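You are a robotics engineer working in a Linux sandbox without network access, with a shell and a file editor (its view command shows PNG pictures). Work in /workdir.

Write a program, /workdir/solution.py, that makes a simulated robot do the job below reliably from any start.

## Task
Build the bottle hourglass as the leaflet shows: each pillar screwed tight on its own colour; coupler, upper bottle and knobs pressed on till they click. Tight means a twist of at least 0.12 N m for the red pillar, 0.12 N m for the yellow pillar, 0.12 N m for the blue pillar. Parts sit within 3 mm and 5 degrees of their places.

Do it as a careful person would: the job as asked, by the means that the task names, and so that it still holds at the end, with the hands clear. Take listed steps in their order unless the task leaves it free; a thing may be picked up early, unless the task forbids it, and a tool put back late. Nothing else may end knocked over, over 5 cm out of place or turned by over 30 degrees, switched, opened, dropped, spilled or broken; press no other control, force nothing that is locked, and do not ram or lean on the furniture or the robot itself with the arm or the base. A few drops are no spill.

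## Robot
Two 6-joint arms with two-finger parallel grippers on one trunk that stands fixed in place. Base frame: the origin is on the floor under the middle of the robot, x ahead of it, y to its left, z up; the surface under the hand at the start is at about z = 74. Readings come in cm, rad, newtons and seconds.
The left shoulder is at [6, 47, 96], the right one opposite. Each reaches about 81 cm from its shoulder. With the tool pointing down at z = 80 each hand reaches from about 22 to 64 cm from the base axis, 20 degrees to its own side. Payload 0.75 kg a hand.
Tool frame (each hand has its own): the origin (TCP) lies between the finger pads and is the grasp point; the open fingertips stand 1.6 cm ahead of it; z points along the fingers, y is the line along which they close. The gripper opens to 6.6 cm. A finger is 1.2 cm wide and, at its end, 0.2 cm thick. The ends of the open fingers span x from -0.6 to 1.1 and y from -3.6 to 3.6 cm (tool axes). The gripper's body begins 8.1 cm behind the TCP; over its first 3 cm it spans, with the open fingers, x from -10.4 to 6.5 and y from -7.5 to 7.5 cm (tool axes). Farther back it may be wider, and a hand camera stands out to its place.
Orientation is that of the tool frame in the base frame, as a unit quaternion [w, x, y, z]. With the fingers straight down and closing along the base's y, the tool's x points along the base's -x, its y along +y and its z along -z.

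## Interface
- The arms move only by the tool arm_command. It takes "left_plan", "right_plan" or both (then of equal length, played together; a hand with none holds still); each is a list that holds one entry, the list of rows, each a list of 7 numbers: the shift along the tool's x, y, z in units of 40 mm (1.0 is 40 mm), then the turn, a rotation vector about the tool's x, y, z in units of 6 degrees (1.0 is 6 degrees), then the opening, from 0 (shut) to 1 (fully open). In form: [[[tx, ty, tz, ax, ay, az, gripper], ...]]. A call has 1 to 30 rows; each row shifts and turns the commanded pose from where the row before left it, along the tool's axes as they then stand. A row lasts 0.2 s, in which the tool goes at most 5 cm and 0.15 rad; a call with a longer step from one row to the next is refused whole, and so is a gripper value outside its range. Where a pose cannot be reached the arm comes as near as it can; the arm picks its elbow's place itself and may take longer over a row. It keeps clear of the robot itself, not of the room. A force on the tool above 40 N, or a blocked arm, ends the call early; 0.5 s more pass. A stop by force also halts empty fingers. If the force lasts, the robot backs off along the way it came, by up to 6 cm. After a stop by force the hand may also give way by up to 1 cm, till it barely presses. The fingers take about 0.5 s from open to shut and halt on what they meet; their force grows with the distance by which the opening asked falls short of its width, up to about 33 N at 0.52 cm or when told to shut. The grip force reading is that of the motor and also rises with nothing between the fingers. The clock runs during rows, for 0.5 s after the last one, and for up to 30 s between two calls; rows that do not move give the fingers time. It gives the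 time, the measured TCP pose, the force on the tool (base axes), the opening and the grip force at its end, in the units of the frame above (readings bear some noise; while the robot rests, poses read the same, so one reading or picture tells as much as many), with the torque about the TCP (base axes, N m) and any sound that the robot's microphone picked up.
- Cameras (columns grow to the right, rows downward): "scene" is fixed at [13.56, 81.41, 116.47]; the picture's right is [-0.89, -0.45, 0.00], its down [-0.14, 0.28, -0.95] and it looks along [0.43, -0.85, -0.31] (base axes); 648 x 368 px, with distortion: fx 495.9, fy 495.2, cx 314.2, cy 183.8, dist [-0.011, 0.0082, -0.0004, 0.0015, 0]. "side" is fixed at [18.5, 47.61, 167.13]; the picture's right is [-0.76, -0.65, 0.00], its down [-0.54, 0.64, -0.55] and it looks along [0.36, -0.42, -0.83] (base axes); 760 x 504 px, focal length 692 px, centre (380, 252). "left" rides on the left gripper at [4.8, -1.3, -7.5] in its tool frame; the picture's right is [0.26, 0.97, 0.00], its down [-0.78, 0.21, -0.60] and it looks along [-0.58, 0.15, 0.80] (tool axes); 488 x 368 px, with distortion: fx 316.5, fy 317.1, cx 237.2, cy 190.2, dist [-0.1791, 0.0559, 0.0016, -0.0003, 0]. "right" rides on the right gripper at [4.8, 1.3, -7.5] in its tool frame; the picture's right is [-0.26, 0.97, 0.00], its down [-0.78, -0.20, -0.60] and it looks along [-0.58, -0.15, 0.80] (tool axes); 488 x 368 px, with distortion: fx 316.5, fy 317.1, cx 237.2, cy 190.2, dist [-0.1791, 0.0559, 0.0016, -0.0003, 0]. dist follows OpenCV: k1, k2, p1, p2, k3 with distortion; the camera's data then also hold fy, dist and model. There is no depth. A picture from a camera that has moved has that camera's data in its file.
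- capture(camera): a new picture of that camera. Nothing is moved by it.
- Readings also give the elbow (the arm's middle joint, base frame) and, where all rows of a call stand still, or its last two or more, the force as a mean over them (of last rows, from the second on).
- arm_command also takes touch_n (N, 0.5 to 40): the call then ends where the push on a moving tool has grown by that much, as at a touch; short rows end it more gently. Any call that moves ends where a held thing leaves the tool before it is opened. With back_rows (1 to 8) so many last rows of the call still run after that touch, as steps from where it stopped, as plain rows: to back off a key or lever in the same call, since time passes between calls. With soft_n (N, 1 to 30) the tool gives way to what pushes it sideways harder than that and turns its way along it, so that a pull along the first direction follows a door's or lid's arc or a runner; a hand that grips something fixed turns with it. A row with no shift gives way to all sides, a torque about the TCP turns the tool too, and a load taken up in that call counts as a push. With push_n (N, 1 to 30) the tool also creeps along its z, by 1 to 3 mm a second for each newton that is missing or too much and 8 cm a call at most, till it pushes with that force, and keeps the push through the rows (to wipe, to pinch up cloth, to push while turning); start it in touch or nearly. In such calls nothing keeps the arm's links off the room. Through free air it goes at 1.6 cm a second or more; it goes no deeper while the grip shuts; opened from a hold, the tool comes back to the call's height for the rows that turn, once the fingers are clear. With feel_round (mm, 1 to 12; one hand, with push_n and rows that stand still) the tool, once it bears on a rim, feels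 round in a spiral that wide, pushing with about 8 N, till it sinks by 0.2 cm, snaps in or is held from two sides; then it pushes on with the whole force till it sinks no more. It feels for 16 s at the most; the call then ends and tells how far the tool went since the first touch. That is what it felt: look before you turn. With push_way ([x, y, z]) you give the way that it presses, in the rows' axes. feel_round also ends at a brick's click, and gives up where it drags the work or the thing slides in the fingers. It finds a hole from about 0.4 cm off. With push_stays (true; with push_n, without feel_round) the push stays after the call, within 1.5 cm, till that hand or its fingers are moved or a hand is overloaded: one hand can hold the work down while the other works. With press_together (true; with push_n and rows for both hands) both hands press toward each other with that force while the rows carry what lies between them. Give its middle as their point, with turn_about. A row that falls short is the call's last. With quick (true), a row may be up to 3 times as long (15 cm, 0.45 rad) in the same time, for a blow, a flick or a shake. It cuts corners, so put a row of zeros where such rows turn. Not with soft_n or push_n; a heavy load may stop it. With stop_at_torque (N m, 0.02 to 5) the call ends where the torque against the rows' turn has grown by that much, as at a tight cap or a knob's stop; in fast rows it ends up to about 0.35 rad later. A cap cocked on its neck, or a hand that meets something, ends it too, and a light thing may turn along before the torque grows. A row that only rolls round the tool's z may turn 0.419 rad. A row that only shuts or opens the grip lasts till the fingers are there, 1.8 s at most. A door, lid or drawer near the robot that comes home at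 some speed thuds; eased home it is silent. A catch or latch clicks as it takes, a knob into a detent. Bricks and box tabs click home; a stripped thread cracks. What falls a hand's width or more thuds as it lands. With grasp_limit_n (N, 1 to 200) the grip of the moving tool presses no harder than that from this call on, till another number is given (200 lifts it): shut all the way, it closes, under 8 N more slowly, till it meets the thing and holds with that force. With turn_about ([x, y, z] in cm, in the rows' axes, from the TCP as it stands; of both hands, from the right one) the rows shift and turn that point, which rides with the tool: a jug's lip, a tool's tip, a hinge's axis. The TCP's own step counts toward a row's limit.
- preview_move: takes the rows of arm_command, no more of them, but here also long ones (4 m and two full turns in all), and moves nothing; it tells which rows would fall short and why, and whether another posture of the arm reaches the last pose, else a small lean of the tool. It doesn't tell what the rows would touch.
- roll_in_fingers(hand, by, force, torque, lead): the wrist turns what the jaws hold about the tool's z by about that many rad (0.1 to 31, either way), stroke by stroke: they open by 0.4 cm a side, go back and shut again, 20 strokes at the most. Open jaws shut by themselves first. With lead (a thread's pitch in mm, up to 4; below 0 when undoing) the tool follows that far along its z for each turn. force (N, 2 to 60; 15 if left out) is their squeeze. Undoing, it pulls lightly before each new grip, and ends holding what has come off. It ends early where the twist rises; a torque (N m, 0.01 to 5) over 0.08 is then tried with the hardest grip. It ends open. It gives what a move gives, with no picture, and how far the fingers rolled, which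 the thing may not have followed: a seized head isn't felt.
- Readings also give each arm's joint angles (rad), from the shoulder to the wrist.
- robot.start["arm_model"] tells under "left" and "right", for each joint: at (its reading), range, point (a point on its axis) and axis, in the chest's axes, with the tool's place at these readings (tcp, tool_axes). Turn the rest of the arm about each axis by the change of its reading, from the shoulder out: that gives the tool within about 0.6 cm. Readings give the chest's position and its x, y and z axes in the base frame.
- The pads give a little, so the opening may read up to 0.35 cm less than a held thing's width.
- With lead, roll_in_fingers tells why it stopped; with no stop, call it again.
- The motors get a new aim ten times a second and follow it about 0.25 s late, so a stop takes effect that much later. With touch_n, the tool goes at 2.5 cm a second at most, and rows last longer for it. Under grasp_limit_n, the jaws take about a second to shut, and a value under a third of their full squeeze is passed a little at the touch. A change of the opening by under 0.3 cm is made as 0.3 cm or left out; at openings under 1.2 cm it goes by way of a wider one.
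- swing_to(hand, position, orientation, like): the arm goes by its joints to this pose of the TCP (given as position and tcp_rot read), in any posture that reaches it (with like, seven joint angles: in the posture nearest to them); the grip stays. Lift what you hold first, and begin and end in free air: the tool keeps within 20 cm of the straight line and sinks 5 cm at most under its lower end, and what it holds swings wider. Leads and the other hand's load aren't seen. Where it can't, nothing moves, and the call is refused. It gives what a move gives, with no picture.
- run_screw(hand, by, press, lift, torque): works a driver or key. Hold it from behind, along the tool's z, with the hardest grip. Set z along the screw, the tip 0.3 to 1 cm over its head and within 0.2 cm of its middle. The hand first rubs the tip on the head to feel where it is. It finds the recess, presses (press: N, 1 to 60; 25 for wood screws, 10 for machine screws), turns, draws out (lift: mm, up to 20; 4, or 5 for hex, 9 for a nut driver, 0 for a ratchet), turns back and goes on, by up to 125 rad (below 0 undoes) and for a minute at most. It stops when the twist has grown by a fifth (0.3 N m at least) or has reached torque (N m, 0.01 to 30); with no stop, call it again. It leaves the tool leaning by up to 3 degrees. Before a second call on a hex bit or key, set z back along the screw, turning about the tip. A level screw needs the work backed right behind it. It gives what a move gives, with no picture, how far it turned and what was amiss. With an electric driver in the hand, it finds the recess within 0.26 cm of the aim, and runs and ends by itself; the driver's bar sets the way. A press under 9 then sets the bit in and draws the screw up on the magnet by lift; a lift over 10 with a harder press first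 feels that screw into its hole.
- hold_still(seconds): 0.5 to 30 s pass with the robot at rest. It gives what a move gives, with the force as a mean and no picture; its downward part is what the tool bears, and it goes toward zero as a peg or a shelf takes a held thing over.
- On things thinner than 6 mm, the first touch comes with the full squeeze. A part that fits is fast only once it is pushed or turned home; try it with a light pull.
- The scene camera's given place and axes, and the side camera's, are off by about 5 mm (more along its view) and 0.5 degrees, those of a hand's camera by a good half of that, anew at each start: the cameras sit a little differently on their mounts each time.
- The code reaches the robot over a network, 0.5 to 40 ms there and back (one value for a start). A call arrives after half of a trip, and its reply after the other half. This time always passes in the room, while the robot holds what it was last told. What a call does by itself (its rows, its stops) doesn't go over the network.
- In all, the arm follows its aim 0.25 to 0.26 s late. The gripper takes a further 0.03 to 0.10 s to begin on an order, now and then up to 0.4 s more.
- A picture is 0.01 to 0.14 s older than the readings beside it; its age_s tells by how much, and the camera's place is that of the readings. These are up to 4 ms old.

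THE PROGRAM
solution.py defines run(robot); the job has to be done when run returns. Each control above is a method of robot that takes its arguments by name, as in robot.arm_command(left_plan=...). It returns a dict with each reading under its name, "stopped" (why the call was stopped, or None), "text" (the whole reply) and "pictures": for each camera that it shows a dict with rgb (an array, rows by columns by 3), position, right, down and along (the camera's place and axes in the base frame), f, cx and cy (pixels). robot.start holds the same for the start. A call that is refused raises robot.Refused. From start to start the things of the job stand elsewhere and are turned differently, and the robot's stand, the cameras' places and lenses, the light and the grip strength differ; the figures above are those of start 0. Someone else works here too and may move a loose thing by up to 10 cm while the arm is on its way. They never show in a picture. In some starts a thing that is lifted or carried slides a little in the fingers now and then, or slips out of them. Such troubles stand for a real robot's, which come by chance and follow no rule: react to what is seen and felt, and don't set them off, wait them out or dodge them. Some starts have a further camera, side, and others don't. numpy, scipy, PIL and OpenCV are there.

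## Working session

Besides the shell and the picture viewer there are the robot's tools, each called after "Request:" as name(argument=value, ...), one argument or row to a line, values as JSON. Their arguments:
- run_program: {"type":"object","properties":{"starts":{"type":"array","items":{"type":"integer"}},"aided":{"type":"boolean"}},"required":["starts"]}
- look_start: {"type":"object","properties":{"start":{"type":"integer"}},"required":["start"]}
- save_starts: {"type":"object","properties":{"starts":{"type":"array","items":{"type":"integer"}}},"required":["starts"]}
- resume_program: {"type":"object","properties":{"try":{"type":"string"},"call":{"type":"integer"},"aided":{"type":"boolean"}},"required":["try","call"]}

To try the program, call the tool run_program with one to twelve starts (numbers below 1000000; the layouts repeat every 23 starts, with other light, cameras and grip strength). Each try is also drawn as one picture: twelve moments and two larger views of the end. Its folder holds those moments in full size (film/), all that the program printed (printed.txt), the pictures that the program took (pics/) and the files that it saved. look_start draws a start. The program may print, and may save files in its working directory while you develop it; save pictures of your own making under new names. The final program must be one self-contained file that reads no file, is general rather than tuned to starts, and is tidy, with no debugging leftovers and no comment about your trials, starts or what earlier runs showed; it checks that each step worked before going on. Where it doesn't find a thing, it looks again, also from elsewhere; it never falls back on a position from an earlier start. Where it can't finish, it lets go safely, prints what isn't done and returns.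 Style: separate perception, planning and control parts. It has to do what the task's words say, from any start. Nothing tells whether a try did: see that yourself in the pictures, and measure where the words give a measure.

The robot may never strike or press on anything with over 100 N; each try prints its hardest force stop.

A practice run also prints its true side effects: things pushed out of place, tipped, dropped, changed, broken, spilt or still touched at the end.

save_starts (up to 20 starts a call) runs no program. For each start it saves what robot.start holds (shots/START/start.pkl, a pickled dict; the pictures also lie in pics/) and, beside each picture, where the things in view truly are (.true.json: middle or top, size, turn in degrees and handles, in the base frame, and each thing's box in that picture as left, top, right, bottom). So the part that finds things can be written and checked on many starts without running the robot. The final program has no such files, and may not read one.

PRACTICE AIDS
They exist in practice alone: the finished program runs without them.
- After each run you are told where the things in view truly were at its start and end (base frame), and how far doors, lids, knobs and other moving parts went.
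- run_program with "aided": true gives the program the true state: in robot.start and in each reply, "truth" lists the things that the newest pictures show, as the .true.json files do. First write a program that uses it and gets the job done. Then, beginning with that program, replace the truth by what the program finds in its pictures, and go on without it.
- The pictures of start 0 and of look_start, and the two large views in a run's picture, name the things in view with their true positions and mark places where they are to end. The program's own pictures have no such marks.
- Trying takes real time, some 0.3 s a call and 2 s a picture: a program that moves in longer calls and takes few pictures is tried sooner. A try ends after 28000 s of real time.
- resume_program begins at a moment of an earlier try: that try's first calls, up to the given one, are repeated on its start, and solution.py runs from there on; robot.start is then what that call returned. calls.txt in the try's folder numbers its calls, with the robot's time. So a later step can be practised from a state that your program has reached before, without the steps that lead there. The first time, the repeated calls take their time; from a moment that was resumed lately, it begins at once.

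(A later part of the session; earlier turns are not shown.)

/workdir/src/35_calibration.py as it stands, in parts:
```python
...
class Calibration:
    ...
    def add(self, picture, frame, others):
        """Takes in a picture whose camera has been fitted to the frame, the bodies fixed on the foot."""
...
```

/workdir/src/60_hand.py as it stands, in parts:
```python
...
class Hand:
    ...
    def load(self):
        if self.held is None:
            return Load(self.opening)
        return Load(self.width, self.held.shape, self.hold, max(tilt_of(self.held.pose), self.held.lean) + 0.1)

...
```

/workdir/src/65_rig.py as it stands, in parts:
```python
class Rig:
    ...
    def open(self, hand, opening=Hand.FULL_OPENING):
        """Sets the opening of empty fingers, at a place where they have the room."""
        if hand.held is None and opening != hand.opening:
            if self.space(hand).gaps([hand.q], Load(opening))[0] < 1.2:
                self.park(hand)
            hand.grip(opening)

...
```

Request:
run_program(
  starts=[1153,1157,1158,1159,1160,1162,1165,1166,1167,1169,1171,1172],
)

```text
start 1153: the program ran to its end; ended at 1602 s after 1101 calls; force stops 0; side effects: none; picture: runs/062_start1153/film.png
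truly, at the start (base frame, cm): hourglass foot middle [49.8, -1.3, 75.1], turned 165.0 degrees; brass collar middle [39.2, 11.8, 74.4], turned -116.0 degrees; brass collar middle [49.2, 30.2, 75.0], turned 9.0 degrees; brass collar middle [68.4, 38.1, 74.4], turned -117.0 degrees; three-armed yoke middle [51.9, 17.8, 76.0], turned 90.0 degrees; cork cup middle [47.0, -19.3, 75.7], turned 22.0 degrees; cork cup middle [39.9, -35.1, 75.7], turned -93.0 degrees; sand-filled mini bottle middle [59.6, -27.1, 79.1], turned 132.0 degrees; red pillar middle [65.3, 23.3, 86.0], turned -90.0 degrees; ball knob middle [60.4, 23.5, 75.7], turned -140.0 degrees; yellow pillar middle [65.3, 15.3, 86.0], turned -90.0 degrees; ball knob middle [34.4, 35.9, 75.0], turned 109.0 degrees; blue pillar middle [65.3, 31.3, 86.0], turned -90.0 degrees; ball knob middle [54.4, 32.9, 75.7], turned 141.0 degrees; neck coupler middle [50.3, -26.8, 76.1], turned -8.0 degrees; empty mini bottle middle [42.9, -28.4, 79.1], turned -66.0 degrees
truly, at the end (base frame, cm): hourglass foot middle [31.7, 3.1, 75.1], turned 176.0 degrees; brass collar middle [31.3, -2.5, 96.7], turned 0.0 degrees; brass collar middle [27.1, 6.2, 96.7], turned -165.0 degrees; brass collar middle [36.7, 5.6, 96.7], turned -124.0 degrees; three-armed yoke middle [30.6, 3.8, 95.8], turned 56.0 degrees; cork cup middle [31.7, 3.1, 76.4], turned 139.0 degrees; cork cup middle [31.7, 3.1, 94.9], turned -52.0 degrees; sand-filled mini bottle middle [31.6, 3.1, 81.1], turned 136.0 degrees; red pillar middle [31.4, -2.5, 86.8], turned -123.0 degrees; ball knob middle [36.7, 5.6, 98.3], turned -156.0 degrees; yellow pillar middle [36.7, 5.6, 86.8], turned -116.0 degrees; ball knob middle [27.1, 6.2, 98.3], turned -33.0 degrees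; blue pillar middle [27.1, 6.2, 86.8], turned -132.0 degrees; ball knob middle [31.4, -2.5, 98.3], turned -20.0 degrees; neck coupler middle [31.6, 3.1, 85.7], turned -79.0 degrees; empty mini bottle middle [31.6, 3.1, 90.3], turned 96.0 degrees
Setback: the right arm fell short
The hourglass is built.

start 1157: the program ran to its end; ended at 1557 s after 1066 calls; force stops 0; side effects: none; picture: runs/062_start1157/film.png
truly, at the start (base frame, cm): hourglass foot middle [46.0, -11.3, 75.1], turned -96.0 degrees; brass collar middle [53.2, 18.1, 75.0], turned -176.0 degrees; brass collar middle [54.4, 28.4, 74.4], turned -3.0 degrees; brass collar middle [42.6, 12.8, 75.0], turned 163.0 degrees; three-armed yoke middle [51.6, 8.5, 76.0], turned 90.0 degrees; cork cup middle [40.8, -26.4, 75.7], turned 133.0 degrees; cork cup middle [43.3, -44.4, 75.7], turned -92.0 degrees; sand-filled mini bottle middle [60.2, -36.0, 79.1], turned 83.0 degrees; red pillar middle [65.0, 14.0, 86.0], turned -90.0 degrees; ball knob middle [49.1, 25.3, 75.7], turned 31.0 degrees; yellow pillar middle [65.0, 6.0, 86.0], turned -90.0 degrees; ball knob middle [60.8, 16.3, 75.7], turned 22.0 degrees; blue pillar middle [65.0, 22.0, 86.0], turned -90.0 degrees; ball knob middle [61.0, 10.6, 75.7], turned 137.0 degrees; neck coupler middle [51.0, -30.4, 76.1], turned -17.0 degrees; empty mini bottle middle [50.9, -43.1, 79.1], turned 177.0 degrees
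truly, at the end (base frame, cm): hourglass foot middle [29.4, 3.7, 75.1], turned -82.0 degrees; brass collar middle [26.0, 8.0, 96.7], turned 156.0 degrees; brass collar middle [35.0, 4.5, 96.7], turned -152.0 degrees; brass collar middle [27.3, -1.5, 96.7], turned -114.0 degrees; three-armed yoke middle [28.6, 4.8, 95.8], turned 38.0 degrees; cork cup middle [29.4, 3.6, 76.4], turned -75.0 degrees; cork cup middle [29.4, 3.6, 94.9], turned 135.0 degrees; sand-filled mini bottle middle [29.4, 3.6, 81.1], turned -112.0 degrees; red pillar middle [35.0, 4.4, 86.8], turned -112.0 degrees; ball knob middle [35.0, 4.4, 98.3], turned -132.0 degrees; yellow pillar middle [26.0, 8.1, 86.8], turned -125.0 degrees; ball knob middle [26.0, 8.1, 98.3], turned -3.0 degrees; blue pillar middle [27.3, -1.5, 86.8], turned 0.0 degrees; ball knob middle [27.3, -1.5, 98.3], turned 113.0 degrees; neck coupler middle [29.4, 3.6, 85.7], turned 26.0 degrees; empty mini bottle middle [29.4, 3.6, 90.3], turned -25.0 degrees
The hourglass is built.

start 1158: the program ran to its end; ended at 1858 s after 1244 calls; force stops 0; side effects: none; picture: runs/062_start1158/film.png
truly, at the start (base frame, cm): hourglass foot middle [53.0, -6.9, 75.1], turned 155.0 degrees; brass collar middle [59.7, 26.9, 75.0], turned -16.0 degrees; brass collar middle [39.2, 19.7, 74.4], turned 71.0 degrees; brass collar middle [42.1, 8.1, 75.0], turned 2.0 degrees; three-armed yoke middle [51.6, 13.5, 76.0], turned 90.0 degrees; cork cup middle [43.8, -31.7, 75.7], turned -101.0 degrees; cork cup middle [46.8, -39.8, 75.7], turned -91.0 degrees; sand-filled mini bottle middle [54.5, -40.7, 79.1], turned 132.0 degrees; red pillar middle [65.0, 19.0, 86.0], turned -90.0 degrees; ball knob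 middle [61.0, 38.9, 75.0], turned -150.0 degrees; yellow pillar middle [65.0, 11.0, 86.0], turned -90.0 degrees; ball knob middle [66.8, 38.2, 75.0], turned 43.0 degrees; blue pillar middle [65.0, 27.0, 86.0], turned -90.0 degrees; ball knob middle [55.3, 28.8, 75.7], turned -12.0 degrees; neck coupler middle [36.7, -43.8, 75.4], turned -94.0 degrees; empty mini bottle middle [57.0, -26.7, 79.1], turned 59.0 degrees
truly, at the end (base frame, cm): hourglass foot middle [31.6, 3.1, 75.1], turned 162.0 degrees; brass collar middle [37.1, 4.2, 96.7], turned -45.0 degrees; brass collar middle [27.9, 7.2, 96.7], turned -171.0 degrees; brass collar middle [29.8, -2.2, 96.7], turned 99.0 degrees; three-armed yoke middle [31.2, 1.8, 95.8], turned 162.0 degrees; cork cup middle [31.6, 3.0, 76.4], turned -11.0 degrees; cork cup middle [31.5, 3.0, 94.9], turned -44.0 degrees; sand-filled mini bottle middle [31.6, 3.0, 81.1], turned 134.0 degrees; red pillar middle [29.9, -2.3, 86.8], turned -167.0 degrees; ball knob middle [37.1, 4.2, 98.3], turned 105.0 degrees; yellow pillar middle [37.1, 4.2, 86.8], turned -136.0 degrees; ball knob middle [27.9, 7.2, 98.3], turned 81.0 degrees; blue pillar middle [27.9, 7.2, 86.8], turned -147.0 degrees; ball knob middle [29.9, -2.3, 98.3], turned -137.0 degrees; neck coupler middle [31.6, 3.0, 85.7], turned -168.0 degrees; empty mini bottle middle [31.6, 3.0, 90.3], turned 101.0 degrees
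Setback: the fingers missed the collar on the red pillar
Setback: the knob on the yellow pillar does not sit
The hourglass is built.

start 1159: the program ran to its end; ended at 1652 s after 1167 calls; force stops 0; side effects: none; picture: runs/062_start1159/film.png
truly, at the start (base frame, cm): hourglass foot middle [42.4, -0.9, 75.1], turned -165.0 degrees; brass collar middle [61.0, 32.4, 75.0], turned -16.0 degrees; brass collar middle [39.6, 23.0, 74.4], turned -77.0 degrees; brass collar middle [61.6, 24.9, 75.0], turned 23.0 degrees; three-armed yoke middle [52.4, 20.7, 76.0], turned 89.0 degrees; cork cup middle [47.4, -27.5, 75.7], turned -81.0 degrees; cork cup middle [46.9, -36.9, 75.7], turned -80.0 degrees; sand-filled mini bottle middle [61.9, -20.0, 79.1], turned -80.0 degrees; red pillar middle [65.8, 26.0, 86.0], turned -91.0 degrees; ball knob middle [44.6, 16.6, 75.7], turned -179.0 degrees; yellow pillar middle [65.7, 18.0, 86.0], turned -91.0 degrees; ball knob middle [43.3, 36.3, 75.7], turned -108.0 degrees; blue pillar middle [65.9, 34.0, 86.0], turned -91.0 degrees; ball knob middle [56.1, 33.2, 75.7], turned 34.0 degrees; neck coupler middle [53.7, -36.9, 76.1], turned 104.0 degrees; empty mini bottle middle [60.1, -28.1, 79.1], turned 57.0 degrees
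truly, at the end (base frame, cm): hourglass foot middle [31.7, 5.7, 75.1], turned -154.0 degrees; brass collar middle [34.8, 10.4, 96.7], turned -40.0 degrees; brass collar middle [26.1, 6.1, 96.7], turned 62.0 degrees; brass collar middle [34.2, 0.8, 96.7], turned -13.0 degrees; three-armed yoke middle [32.4, 6.9, 95.8], turned -34.0 degrees; cork cup middle [31.7, 5.7, 76.4], turned 12.0 degrees; cork cup middle [31.7, 5.7, 94.9], turned -158.0 degrees; sand-filled mini bottle middle [31.7, 5.6, 81.1], turned -40.0 degrees; red pillar middle [34.2, 0.7, 86.8], turned -117.0 degrees; ball knob middle [34.8, 10.4, 98.3], turned 158.0 degrees; yellow pillar middle [34.8, 10.4, 86.8], turned -112.0 degrees; ball knob middle [34.2, 0.7, 98.3], turned 9.0 degrees; blue pillar middle [26.1, 6.1, 86.8], turned -138.0 degrees; ball knob middle [26.1, 6.1, 98.3], turned 3.0 degrees; neck coupler middle [31.7, 5.6, 85.7], turned 77.0 degrees; empty mini bottle middle [31.7, 5.7, 90.3], turned -38.0 degrees
Setback: the empty bottle slipped out of the fingers
Setback: the collar on the yellow pillar is no longer where it was
The hourglass is built.

start 1160: the program ran to its end; ended at 1598 s after 1088 calls; force stops 0; side effects: none; picture: runs/062_start1160/film.png
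truly, at the start (base frame, cm): hourglass foot middle [49.8, -1.6, 75.1], turned 112.0 degrees; brass collar middle [52.3, 34.9, 75.0], turned -134.0 degrees; brass collar middle [41.0, 20.6, 75.0], turned -128.0 degrees; brass collar middle [59.0, 21.6, 75.0], turned 101.0 degrees; three-armed yoke middle [50.6, 19.6, 76.0], turned 91.0 degrees; cork cup middle [53.3, -21.9, 75.7], turned 143.0 degrees; cork cup middle [42.7, -34.7, 75.7], turned -94.0 degrees; sand-filled mini bottle middle [61.0, -25.4, 79.1], turned 177.0 degrees; red pillar middle [63.9, 25.3, 86.0], turned -89.0 degrees; ball knob middle [57.1, 30.3, 75.7], turned 107.0 degrees; yellow pillar middle [64.0, 17.3, 86.0], turned -89.0 degrees; ball knob middle [44.5, 28.2, 75.7], turned -82.0 degrees; blue pillar middle [63.8, 33.3, 86.0], turned -89.0 degrees; ball knob middle [41.9, 13.4, 75.7], turned -108.0 degrees; neck coupler middle [62.8, -18.3, 76.1], turned 164.0 degrees; empty mini bottle middle [56.0, -38.7, 79.1], turned 114.0 degrees
truly, at the end (base frame, cm): hourglass foot middle [33.4, 4.3, 75.1], turned 121.0 degrees; brass collar middle [33.4, 9.9, 96.7], turned -173.0 degrees; brass collar middle [28.6, 1.5, 96.7], turned -12.0 degrees; brass collar middle [38.2, 1.6, 96.7], turned 70.0 degrees; three-armed yoke middle [33.4, 5.7, 95.8], turned 0.0 degrees; cork cup middle [33.4, 4.3, 76.4], turned 174.0 degrees; cork cup middle [33.4, 4.3, 94.9], turned 110.0 degrees; sand-filled mini bottle middle [33.4, 4.2, 81.1], turned -106.0 degrees; red pillar middle [28.6, 1.4, 86.8], turned -154.0 degrees; ball knob middle [38.3, 1.5, 98.3], turned 61.0 degrees; yellow pillar middle [38.3, 1.5, 86.8], turned -117.0 degrees; ball knob middle [33.3, 9.9, 98.3], turned 85.0 degrees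; blue pillar middle [33.3, 9.9, 86.8], turned -157.0 degrees; ball knob middle [28.6, 1.4, 98.3], turned -123.0 degrees; neck coupler middle [33.4, 4.2, 85.7], turned -142.0 degrees; empty mini bottle middle [33.4, 4.2, 90.3], turned 163.0 degrees
The hourglass is built.

start 1162: the program ran to its end; ended at 1324 s after 917 calls; force stops 0; side effects: none; picture: runs/062_start1162/film.png
truly, at the start (base frame, cm): hourglass foot middle [47.5, -0.1, 75.1], turned -93.0 degrees; brass collar middle [46.8, 38.4, 74.4], turned 79.0 degrees; brass collar middle [65.2, 9.9, 74.4], turned 43.0 degrees; brass collar middle [39.3, 24.6, 74.4], turned -112.0 degrees; three-armed yoke middle [51.6, 18.5, 76.0], turned 90.0 degrees; cork cup middle [39.4, -17.6, 75.7], turned 60.0 degrees; cork cup middle [43.3, -32.3, 75.7], turned -93.0 degrees; sand-filled mini bottle middle [54.4, -33.8, 79.1], turned 118.0 degrees; red pillar middle [65.0, 24.0, 86.0], turned -90.0 degrees; ball knob middle [39.1, 29.9, 75.1], turned -22.0 degrees; yellow pillar middle [65.0, 16.0, 86.0], turned -90.0 degrees; ball knob middle [61.0, 25.8, 75.7], turned -88.0 degrees; blue pillar middle [65.0, 32.0, 86.0], turned -90.0 degrees; ball knob middle [67.4, 27.7, 75.7], turned -98.0 degrees; neck coupler middle [40.0, -25.6, 76.1], turned 90.0 degrees; empty mini bottle middle [50.3, -16.9, 79.1], turned 176.0 degrees
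truly, at the end (base frame, cm): hourglass foot middle [33.7, 3.1, 75.1], turned -88.0 degrees; brass collar middle [46.8, 38.4, 74.4], turned 79.0 degrees; brass collar middle [65.2, 9.9, 74.4], turned 43.0 degrees; brass collar middle [39.3, 24.6, 74.4], turned -112.0 degrees; three-armed yoke middle [51.6, 18.5, 76.0], turned 90.0 degrees; cork cup middle [39.4, -17.4, 75.7], turned 56.0 degrees; cork cup middle [33.7, 3.1, 76.4], turned -169.0 degrees; sand-filled mini bottle middle [33.7, 3.0, 81.1], turned -137.0 degrees; red pillar middle [39.3, 3.3, 86.8], turned -128.0 degrees; ball knob middle [39.1, 29.9, 75.1], turned -22.0 degrees; yellow pillar middle [30.7, 7.9, 86.8], turned -110.0 degrees; ball knob middle [61.0, 25.8, 75.7], turned -88.0 degrees; blue pillar middle [31.0, -1.8, 86.8], turned -75.0 degrees; ball knob middle [67.4, 27.7, 75.7], turned -98.0 degrees; neck coupler middle [33.7, 3.0, 85.7], turned 111.0 degrees; empty mini bottle middle [33.7, 3.1, 90.3], turned -146.0 degrees
Setback: the fingers missed the upper cup
Setback: the fingers missed the upper cup
Setback: the fingers missed the upper cup
Setback: the fingers missed the upper cup
Setback: the fingers missed the upper cup
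Setback: the fingers missed the upper cup
Setback: the fingers missed the upper cup
Setback: the fingers missed the upper cup
Setback: the fingers missed the upper cup
Setback: the fingers missed the upper cup
Setback: the fingers missed the upper cup
Setback: the fingers missed the upper cup
Not mounted: upper cup, yoke, collar on the red pillar, collar on the yellow pillar, collar on the blue pillar, knob on the red pillar, knob on the yellow pillar, knob on the blue pillar
Not tight or clicked: knob on the red pillar, knob on the yellow pillar, knob on the blue pillar

start 1165: the program ran to its end; ended at 1554 s after 1054 calls; force stops 0; side effects: none; picture: runs/062_start1165/film.png
truly, at the start (base frame, cm): hourglass foot middle [48.3, -5.4, 75.1], turned 3.0 degrees; brass collar middle [66.2, 20.3, 75.0], turned 136.0 degrees; brass collar middle [64.0, 30.5, 75.0], turned 164.0 degrees; brass collar middle [49.8, 33.4, 74.4], turned -50.0 degrees; three-armed yoke middle [56.6, 13.5, 76.0], turned 90.0 degrees; cork cup middle [56.2, -20.9, 75.7], turned 74.0 degrees; cork cup middle [47.3, -37.0, 75.7], turned -95.0 degrees; sand-filled mini bottle middle [65.2, -28.1, 79.1], turned -29.0 degrees; red pillar middle [70.0, 19.0, 86.0], turned -90.0 degrees; ball knob middle [60.1, 29.0, 75.7], turned 101.0 degrees; yellow pillar middle [70.0, 11.0, 86.0], turned -90.0 degrees; ball knob middle [60.8, 22.4, 75.7], turned -150.0 degrees; blue pillar middle [70.0, 27.0, 86.0], turned -90.0 degrees; ball knob middle [44.2, 24.9, 75.1], turned -23.0 degrees; neck coupler middle [53.0, -39.5, 76.1], turned -21.0 degrees; empty mini bottle middle [60.7, -37.3, 79.1], turned 37.0 degrees
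truly, at the end (base frame, cm): hourglass foot middle [32.8, 4.2, 75.1], turned 15.0 degrees; brass collar middle [28.9, 0.2, 96.7], turned 95.0 degrees; brass collar middle [38.2, 2.7, 96.7], turned -163.0 degrees; brass collar middle [31.4, 9.6, 96.7], turned 152.0 degrees; three-armed yoke middle [32.4, 5.5, 95.8], turned 15.0 degrees; cork cup middle [32.8, 4.1, 76.4], turned 112.0 degrees; cork cup middle [32.8, 4.1, 94.9], turned 84.0 degrees; sand-filled mini bottle middle [32.8, 4.1, 81.1], turned 77.0 degrees; red pillar middle [31.4, 9.6, 86.8], turned -121.0 degrees; ball knob middle [28.8, 0.2, 98.3], turned 100.0 degrees; yellow pillar middle [28.8, 0.2, 86.8], turned -121.0 degrees; ball knob middle [38.2, 2.7, 98.3], turned -178.0 degrees; blue pillar middle [38.2, 2.7, 86.8], turned -178.0 degrees; ball knob middle [31.4, 9.6, 98.3], turned 157.0 degrees; neck coupler middle [32.8, 4.1, 85.7], turned -13.0 degrees; empty mini bottle middle [32.8, 4.1, 90.3], turned 83.0 degrees
The hourglass is built.

start 1166: the program ran to its end; ended at 1651 s after 1146 calls; force stops 0; side effects: none; picture: runs/062_start1166/film.png
truly, at the start (base frame, cm): hourglass foot middle [55.8, -0.9, 75.1], turned 76.0 degrees; brass collar middle [54.0, 30.1, 75.0], turned -138.0 degrees; brass collar middle [51.0, 38.4, 74.4], turned 0.0 degrees; brass collar middle [60.8, 25.4, 75.0], turned -86.0 degrees; three-armed yoke middle [51.0, 18.0, 76.0], turned 90.0 degrees; cork cup middle [56.3, -17.3, 75.7], turned -121.0 degrees; cork cup middle [45.7, -33.6, 75.7], turned -93.0 degrees; sand-filled mini bottle middle [64.1, -20.5, 79.1], turned -93.0 degrees; red pillar middle [64.4, 23.5, 86.0], turned -90.0 degrees; ball knob middle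 [63.4, 42.8, 75.1], turned 138.0 degrees; yellow pillar middle [64.4, 15.5, 86.0], turned -90.0 degrees; ball knob middle [59.4, 20.3, 75.7], turned 79.0 degrees; blue pillar middle [64.4, 31.5, 86.0], turned -90.0 degrees; ball knob middle [58.2, 35.0, 75.7], turned 75.0 degrees; neck coupler middle [36.5, -16.7, 75.4], turned 94.0 degrees; empty mini bottle middle [61.4, -30.4, 79.1], turned -84.0 degrees
truly, at the end (base frame, cm): hourglass foot middle [32.1, 4.4, 75.1], turned 80.0 degrees; brass collar middle [33.9, -0.8, 96.7], turned -179.0 degrees; brass collar middle [26.6, 5.5, 96.7], turned -167.0 degrees; brass collar middle [35.7, 8.7, 96.7], turned -120.0 degrees; three-armed yoke middle [30.7, 4.7, 95.8], turned 80.0 degrees; cork cup middle [32.1, 4.4, 76.4], turned -113.0 degrees; cork cup middle [32.1, 4.4, 94.9], turned 115.0 degrees; sand-filled mini bottle middle [32.1, 4.4, 81.1], turned -59.0 degrees; red pillar middle [26.6, 5.5, 86.8], turned -138.0 degrees; ball knob middle [35.7, 8.7, 98.3], turned -91.0 degrees; yellow pillar middle [33.9, -0.8, 86.8], turned -161.0 degrees; ball knob middle [26.6, 5.5, 98.3], turned 55.0 degrees; blue pillar middle [35.7, 8.7, 86.8], turned -125.0 degrees; ball knob middle [33.9, -0.8, 98.3], turned 111.0 degrees; neck coupler middle [32.1, 4.4, 85.7], turned -115.0 degrees; empty mini bottle middle [32.1, 4.4, 90.3], turned 2.0 degrees
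The hourglass is built.

start 1167: the program ran to its end; ended at 1614 s after 1090 calls; force stops 0; side effects: none; picture: runs/062_start1167/film.png
truly, at the start (base frame, cm): hourglass foot middle [49.0, 1.0, 75.1], turned 92.0 degrees; brass collar middle [61.0, 33.2, 75.0], turned -4.0 degrees; brass collar middle [55.6, 32.3, 75.0], turned 14.0 degrees; brass collar middle [42.6, 21.9, 75.0], turned -136.0 degrees; three-armed yoke middle [51.6, 18.5, 76.0], turned 90.0 degrees; cork cup middle [49.7, -13.3, 75.7], turned -114.0 degrees; cork cup middle [46.9, -32.0, 75.7], turned -89.0 degrees; sand-filled mini bottle middle [45.8, -23.7, 79.1], turned -97.0 degrees; red pillar middle [65.0, 24.0, 86.0], turned -90.0 degrees; ball knob middle [61.0, 26.7, 75.7], turned -155.0 degrees; yellow pillar middle [65.0, 16.0, 86.0], turned -90.0 degrees; ball knob middle [59.9, 18.0, 75.7], turned -114.0 degrees; blue pillar middle [65.0, 32.0, 86.0], turned -90.0 degrees; ball knob middle [61.2, 44.1, 75.0], turned -149.0 degrees; neck coupler middle [66.2, -26.4, 76.1], turned 39.0 degrees; empty mini bottle middle [57.8, -30.3, 79.1], turned -109.0 degrees
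truly, at the end (base frame, cm): hourglass foot middle [30.9, 4.8, 75.1], turned 81.0 degrees; brass collar middle [32.9, -0.5, 96.7], turned -50.0 degrees; brass collar middle [25.4, 5.7, 96.7], turned -37.0 degrees; brass collar middle [34.5, 9.1, 96.7], turned -10.0 degrees; three-armed yoke middle [31.4, 3.5, 95.8], turned -159.0 degrees; cork cup middle [30.9, 4.8, 76.4], turned -36.0 degrees; cork cup middle [30.9, 4.8, 94.9], turned 90.0 degrees; sand-filled mini bottle middle [30.9, 4.8, 81.1], turned -74.0 degrees; red pillar middle [25.4, 5.7, 86.8], turned -180.0 degrees; ball knob middle [25.4, 5.7, 98.3], turned 149.0 degrees; yellow pillar middle [32.9, -0.5, 86.8], turned 165.0 degrees; ball knob middle [32.9, -0.5, 98.3], turned -143.0 degrees; blue pillar middle [34.5, 9.1, 86.8], turned -129.0 degrees; ball knob middle [34.5, 9.1, 98.3], turned -73.0 degrees; neck coupler middle [30.9, 4.8, 85.7], turned -173.0 degrees; empty mini bottle middle [30.9, 4.8, 90.3], turned -20.0 degrees
The hourglass is built.

start 1169: the program ran to its end; ended at 1543 s after 1050 calls; force stops 0; side effects: none; picture: runs/062_start1169/film.png
truly, at the start (base frame, cm): hourglass foot middle [46.7, -8.4, 75.1], turned -101.0 degrees; brass collar middle [44.2, 28.6, 75.0], turned 168.0 degrees; brass collar middle [39.1, 16.7, 75.0], turned -162.0 degrees; brass collar middle [63.7, 21.0, 75.0], turned 75.0 degrees; three-armed yoke middle [48.3, 13.0, 76.0], turned 85.0 degrees; cork cup middle [40.1, -26.2, 75.2], turned -85.0 degrees; cork cup middle [46.0, -40.7, 75.7], turned -94.0 degrees; sand-filled mini bottle middle [60.5, -29.5, 79.1], turned 86.0 degrees; red pillar middle [62.2, 17.2, 86.0], turned -95.0 degrees; ball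 knob middle [49.0, 29.9, 75.7], turned 130.0 degrees; yellow pillar middle [61.4, 9.3, 86.0], turned -95.0 degrees; ball knob middle [51.1, 23.7, 75.7], turned -164.0 degrees; blue pillar middle [62.9, 25.2, 86.0], turned -95.0 degrees; ball knob middle [57.1, 25.3, 75.7], turned 67.0 degrees; neck coupler middle [55.2, -26.1, 76.1], turned -109.0 degrees; empty mini bottle middle [56.2, -40.4, 79.1], turned 87.0 degrees
truly, at the end (base frame, cm): hourglass foot middle [30.7, -0.2, 75.1], turned -92.0 degrees; brass collar middle [36.3, -0.4, 96.7], turned -30.0 degrees; brass collar middle [28.0, 4.7, 96.7], turned 151.0 degrees; brass collar middle [27.8, -4.9, 96.7], turned 73.0 degrees; three-armed yoke middle [30.0, -1.4, 95.8], turned 148.0 degrees; cork cup middle [30.7, -0.2, 76.4], turned -60.0 degrees; cork cup middle [30.7, -0.2, 94.9], turned 161.0 degrees; sand-filled mini bottle middle [30.6, -0.2, 81.1], turned -163.0 degrees; red pillar middle [36.3, -0.4, 86.8], turned -132.0 degrees; ball knob middle [36.3, -0.4, 98.3], turned 162.0 degrees; yellow pillar middle [28.0, 4.7, 86.8], turned -122.0 degrees; ball knob middle [28.0, 4.7, 98.3], turned -153.0 degrees; blue pillar middle [27.8, -5.0, 86.8], turned -134.0 degrees; ball knob middle [27.8, -5.0, 98.3], turned 11.0 degrees; neck coupler middle [30.6, -0.2, 85.7], turned -5.0 degrees; empty mini bottle middle [30.6, -0.2, 90.3], turned 130.0 degrees
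The hourglass is built.

start 1171: the program ran to its end; ended at 1494 s after 1024 calls; force stops 0; side effects: none; picture: runs/062_start1171/film.png
truly, at the start (base frame, cm): hourglass foot middle [54.6, 0.8, 75.1], turned -3.0 degrees; brass collar middle [40.1, 38.0, 74.4], turned 145.0 degrees; brass collar middle [62.2, 27.9, 75.0], turned -73.0 degrees; brass collar middle [43.0, 21.4, 75.0], turned 53.0 degrees; three-armed yoke middle [51.6, 18.5, 76.0], turned 90.0 degrees; cork cup middle [39.1, -13.7, 75.3], turned -29.0 degrees; cork cup middle [44.9, -30.2, 75.7], turned -97.0 degrees; sand-filled mini bottle middle [56.2, -16.8, 79.1], turned 160.0 degrees; red pillar middle [65.0, 24.0, 86.0], turned -90.0 degrees; ball knob middle [60.3, 20.8, 75.7], turned 94.0 degrees; yellow pillar middle [65.0, 16.0, 86.0], turned -90.0 degrees; ball knob middle [40.3, 9.9, 75.1], turned -87.0 degrees; blue pillar middle [65.0, 32.0, 86.0], turned -90.0 degrees; ball knob middle [52.7, 38.3, 75.1], turned 132.0 degrees; neck coupler middle [55.3, -31.7, 76.1], turned 133.0 degrees; empty mini bottle middle [62.5, -32.2, 79.1], turned -97.0 degrees
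truly, at the end (base frame, cm): hourglass foot middle [30.1, 3.2, 75.1], turned -12.0 degrees; brass collar middle [31.2, 8.7, 96.7], turned -79.0 degrees; brass collar middle [34.3, -0.5, 96.7], turned -114.0 degrees; brass collar middle [24.8, 1.5, 96.7], turned 20.0 degrees; three-armed yoke middle [28.8, 2.8, 95.8], turned 108.0 degrees; cork cup middle [30.1, 3.2, 76.4], turned -89.0 degrees; cork cup middle [30.1, 3.2, 94.9], turned 133.0 degrees; sand-filled mini bottle middle [30.1, 3.2, 81.1], turned -151.0 degrees; red pillar middle [31.3, 8.7, 86.8], turned -119.0 degrees; ball knob middle [24.8, 1.5, 98.3], turned 45.0 degrees; yellow pillar middle [24.8, 1.5, 86.8], turned -169.0 degrees; ball knob middle [34.3, -0.5, 98.3], turned -20.0 degrees; blue pillar middle [34.3, -0.5, 86.8], turned 137.0 degrees; ball knob middle [31.3, 8.7, 98.3], turned 156.0 degrees; neck coupler middle [30.1, 3.2, 85.7], turned 160.0 degrees; empty mini bottle middle [30.1, 3.2, 90.3], turned -85.0 degrees
The hourglass is built.

start 1172: the program ran to its end; ended at 1623 s after 1105 calls; force stops 0; side effects: none; picture: runs/062_start1172/film.png
truly, at the start (base frame, cm): hourglass foot middle [55.2, -3.6, 75.1], turned -1.0 degrees; brass collar middle [60.9, 26.2, 75.0], turned -124.0 degrees; brass collar middle [52.5, 33.9, 75.0], turned 112.0 degrees; brass collar middle [48.3, 11.9, 75.0], turned 107.0 degrees; three-armed yoke middle [57.3, 17.2, 76.0], turned 90.0 degrees; cork cup middle [51.9, -19.0, 75.7], turned -16.0 degrees; cork cup middle [45.1, -37.0, 75.7], turned -81.0 degrees; sand-filled mini bottle middle [58.1, -27.7, 79.1], turned -20.0 degrees; red pillar middle [70.7, 22.6, 86.0], turned -90.0 degrees; ball knob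 middle [44.9, 21.8, 75.1], turned 63.0 degrees; yellow pillar middle [70.6, 14.6, 86.0], turned -90.0 degrees; ball knob middle [47.1, 38.2, 75.1], turned 92.0 degrees; blue pillar middle [70.7, 30.6, 86.0], turned -90.0 degrees; ball knob middle [65.7, 18.2, 75.7], turned 84.0 degrees; neck coupler middle [49.7, -26.0, 76.1], turned 6.0 degrees; empty mini bottle middle [62.6, -34.3, 79.1], turned -81.0 degrees
truly, at the end (base frame, cm): hourglass foot middle [32.2, 6.3, 75.1], turned 20.0 degrees; brass collar middle [28.6, 2.1, 96.7], turned -167.0 degrees; brass collar middle [30.3, 11.6, 96.7], turned -38.0 degrees; brass collar middle [37.8, 5.3, 96.7], turned 18.0 degrees; three-armed yoke middle [31.7, 7.6, 95.8], turned 20.0 degrees; cork cup middle [32.3, 6.3, 76.4], turned 100.0 degrees; cork cup middle [32.3, 6.3, 94.9], turned 103.0 degrees; sand-filled mini bottle middle [32.3, 6.3, 81.1], turned 67.0 degrees; red pillar middle [30.4, 11.6, 86.8], turned -138.0 degrees; ball knob middle [30.4, 11.6, 98.3], turned -141.0 degrees; yellow pillar middle [28.6, 2.0, 86.8], turned -145.0 degrees; ball knob middle [28.6, 2.0, 98.3], turned -100.0 degrees; blue pillar middle [37.7, 5.3, 86.8], turned 131.0 degrees; ball knob middle [37.7, 5.3, 98.3], turned 40.0 degrees; neck coupler middle [32.3, 6.3, 85.7], turned 78.0 degrees; empty mini bottle middle [32.3, 6.3, 90.3], turned -38.0 degrees
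Setback: something keeps the fingers from the collar on the blue pillar
The hourglass is built.
```

```bash
cd /workdir; ls runs/062_start1162/pics | grep png | tail -42 | tr '\n' ' '; python - <<'E'
import json,glob
for s in (12,35):
    f=sorted(glob.glob(f'/workdir/shots/{s}/pics/*.true.json'))
    seen=set()
    for g in f:
        d=json.load(open(g))
        for t in (d if isinstance(d,list) else d.get('things',[])):
            if 'cup' in t['name'] and str(t['centre']) not in seen: seen.add(str(t['centre']));print(s,{k:t[k] for k in t if k in('centre','tilt','yaw')})
E
grep -h -o 'cork cup middle[^;]*' runs/060_start702/*.txt 2>/dev/null | head; ls runs/060_start702
```

```text
796_right.png 798_right.png 806_right.png 809_right.png 813_right.png 815_right.png 822_right.png 825_right.png 829_right.png 831_right.png 839_right.png 842_right.png 845_right.png 847_right.png 855_right.png 858_right.png 862_right.png 864_right.png 874_right.png 877_right.png 881_right.png 883_right.png 892_right.png 895_right.png 899_right.png 901_right.png 909_right.png 913_right.png 917_right.png 919_right.png 926_right.png 929_right.png 933_right.png 935_right.png 942_right.png 945_right.png 949_right.png 951_right.png 959_right.png 962_right.png 965_right.png 967_right.png 12 {'centre': [39.4, -17.6, 75.7], 'yaw': 60.0, 'tilt': 0}
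12 {'centre': [43.3, -32.3, 75.7], 'yaw': -93.0, 'tilt': 180}
35 {'centre': [39.4, -17.6, 75.7], 'yaw': 60.0, 'tilt': 0}
35 {'centre': [43.3, -32.3, 75.7], 'yaw': -93.0, 'tilt': 180}
calls.txt
film
film.png
log.pkl
pics
printed.txt
solution.py
```

View /workdir/runs/062_start1162/film.png

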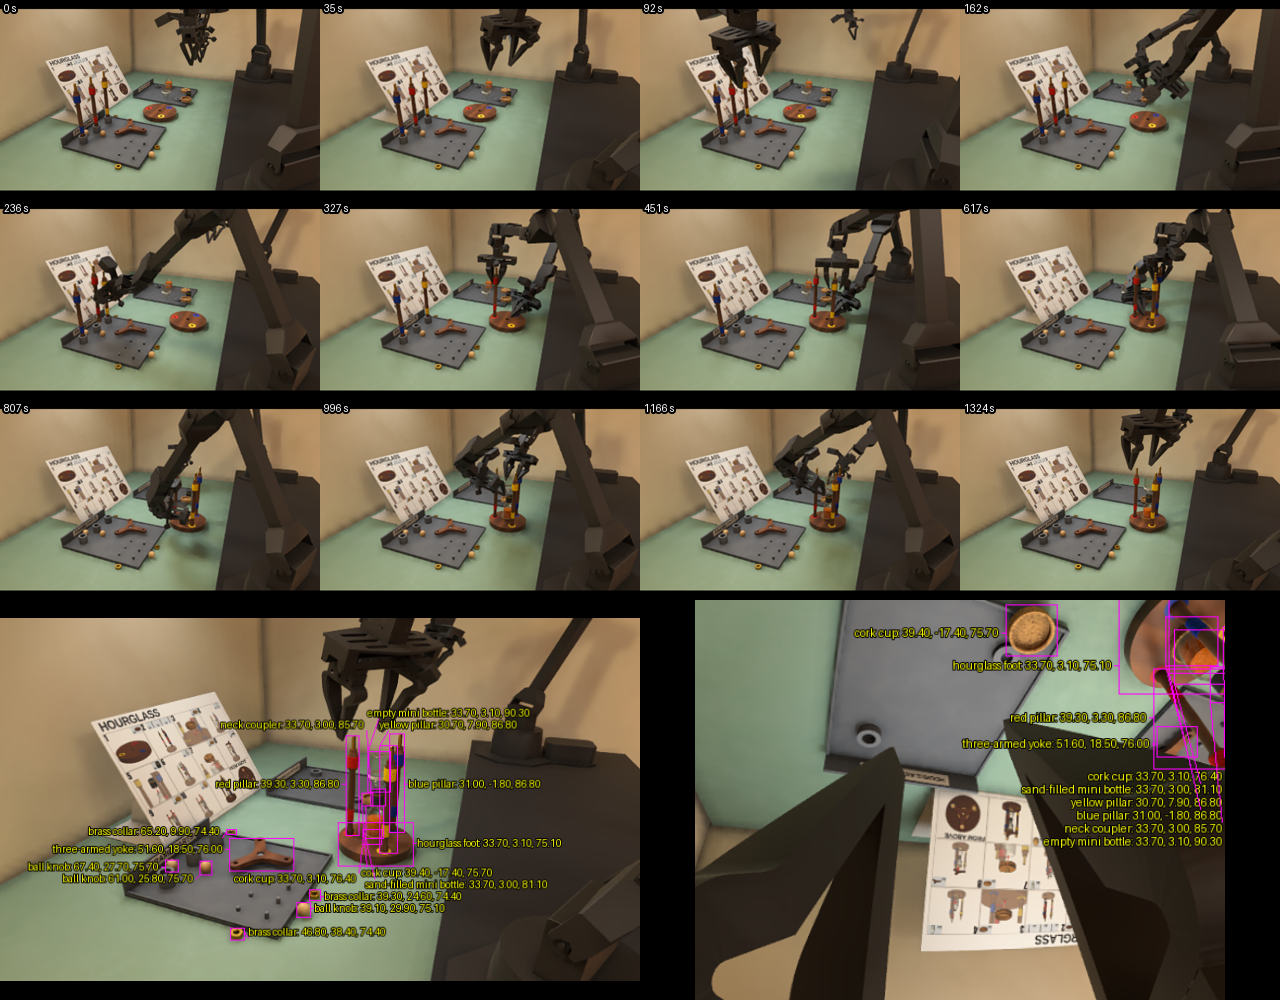

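```bash
cd /workdir; awk '$2>600 && $2<800' runs/062_start1162/calls.txt | grep -n capture | head -50 | cut -c1-60 | tr '\n' ';' | cut -c1-900; echo; head -3 runs/062_start1162/calls.txt; python - <<'E'
import glob,cv2,numpy as np,json
fs=sorted(glob.glob('/workdir/runs/062_start1162/pics/*right.png'))
n=lambda f:int(f.split('/')[-1][:3])
sel=[f for f in fs if 505<=n(f)<=640]
print([n(f) for f in sel])
ims=[]
for f in sel[:24]:
    a=cv2.resize(cv2.imread(f)[::-1,::-1],(244,184));cv2.putText(a,str(n(f)),(3,14),0,.5,(0,255,255),1);ims.append(a)
ims+=[ims[0]*0]*(-len(ims)%6)
cv2.imwrite('/workdir/v/a.png',np.vstack([np.hstack(ims[i:i+6]) for i in range(0,len(ims),6)]))
E
```

```text
2:444 603.2 s capture;16:458 621.1 s capture;31:473 640.5 s capture;40:482 650.5 s capture;51:493 664.5 s capture;52:494 664.5 s capture;59:501 675.6 s capture;62:504 678.6 s capture;65:507 690.9 s capture;67:509 692.8 s capture;80:522 714.2 s capture;83:525 717.0 s capture;86:528 723.1 s capture;88:530 724.4 s capture;90:532 725.4 s capture;92:534 726.5 s capture;95:537 729.5 s capture;98:540 732.5 s capture;102:544 743.4 s capture;104:546 744.9 s capture;111:553 755.6 s capture;113:555 758.4 s capture;119:561 771.2 s capture;122:564 777.3 s capture;123:565 777.3 s capture;134:576 792.3 s capture;135:577 792.3 s capture;

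1 1.6 s arm_command
2 2.7 s arm_command
3 4.2 s arm_command
[539, 546, 549, 553, 555, 568, 571, 574, 576, 578, 581, 584, 587, 591, 593, 600, 602, 613, 625, 629, 632, 637, 639]
```

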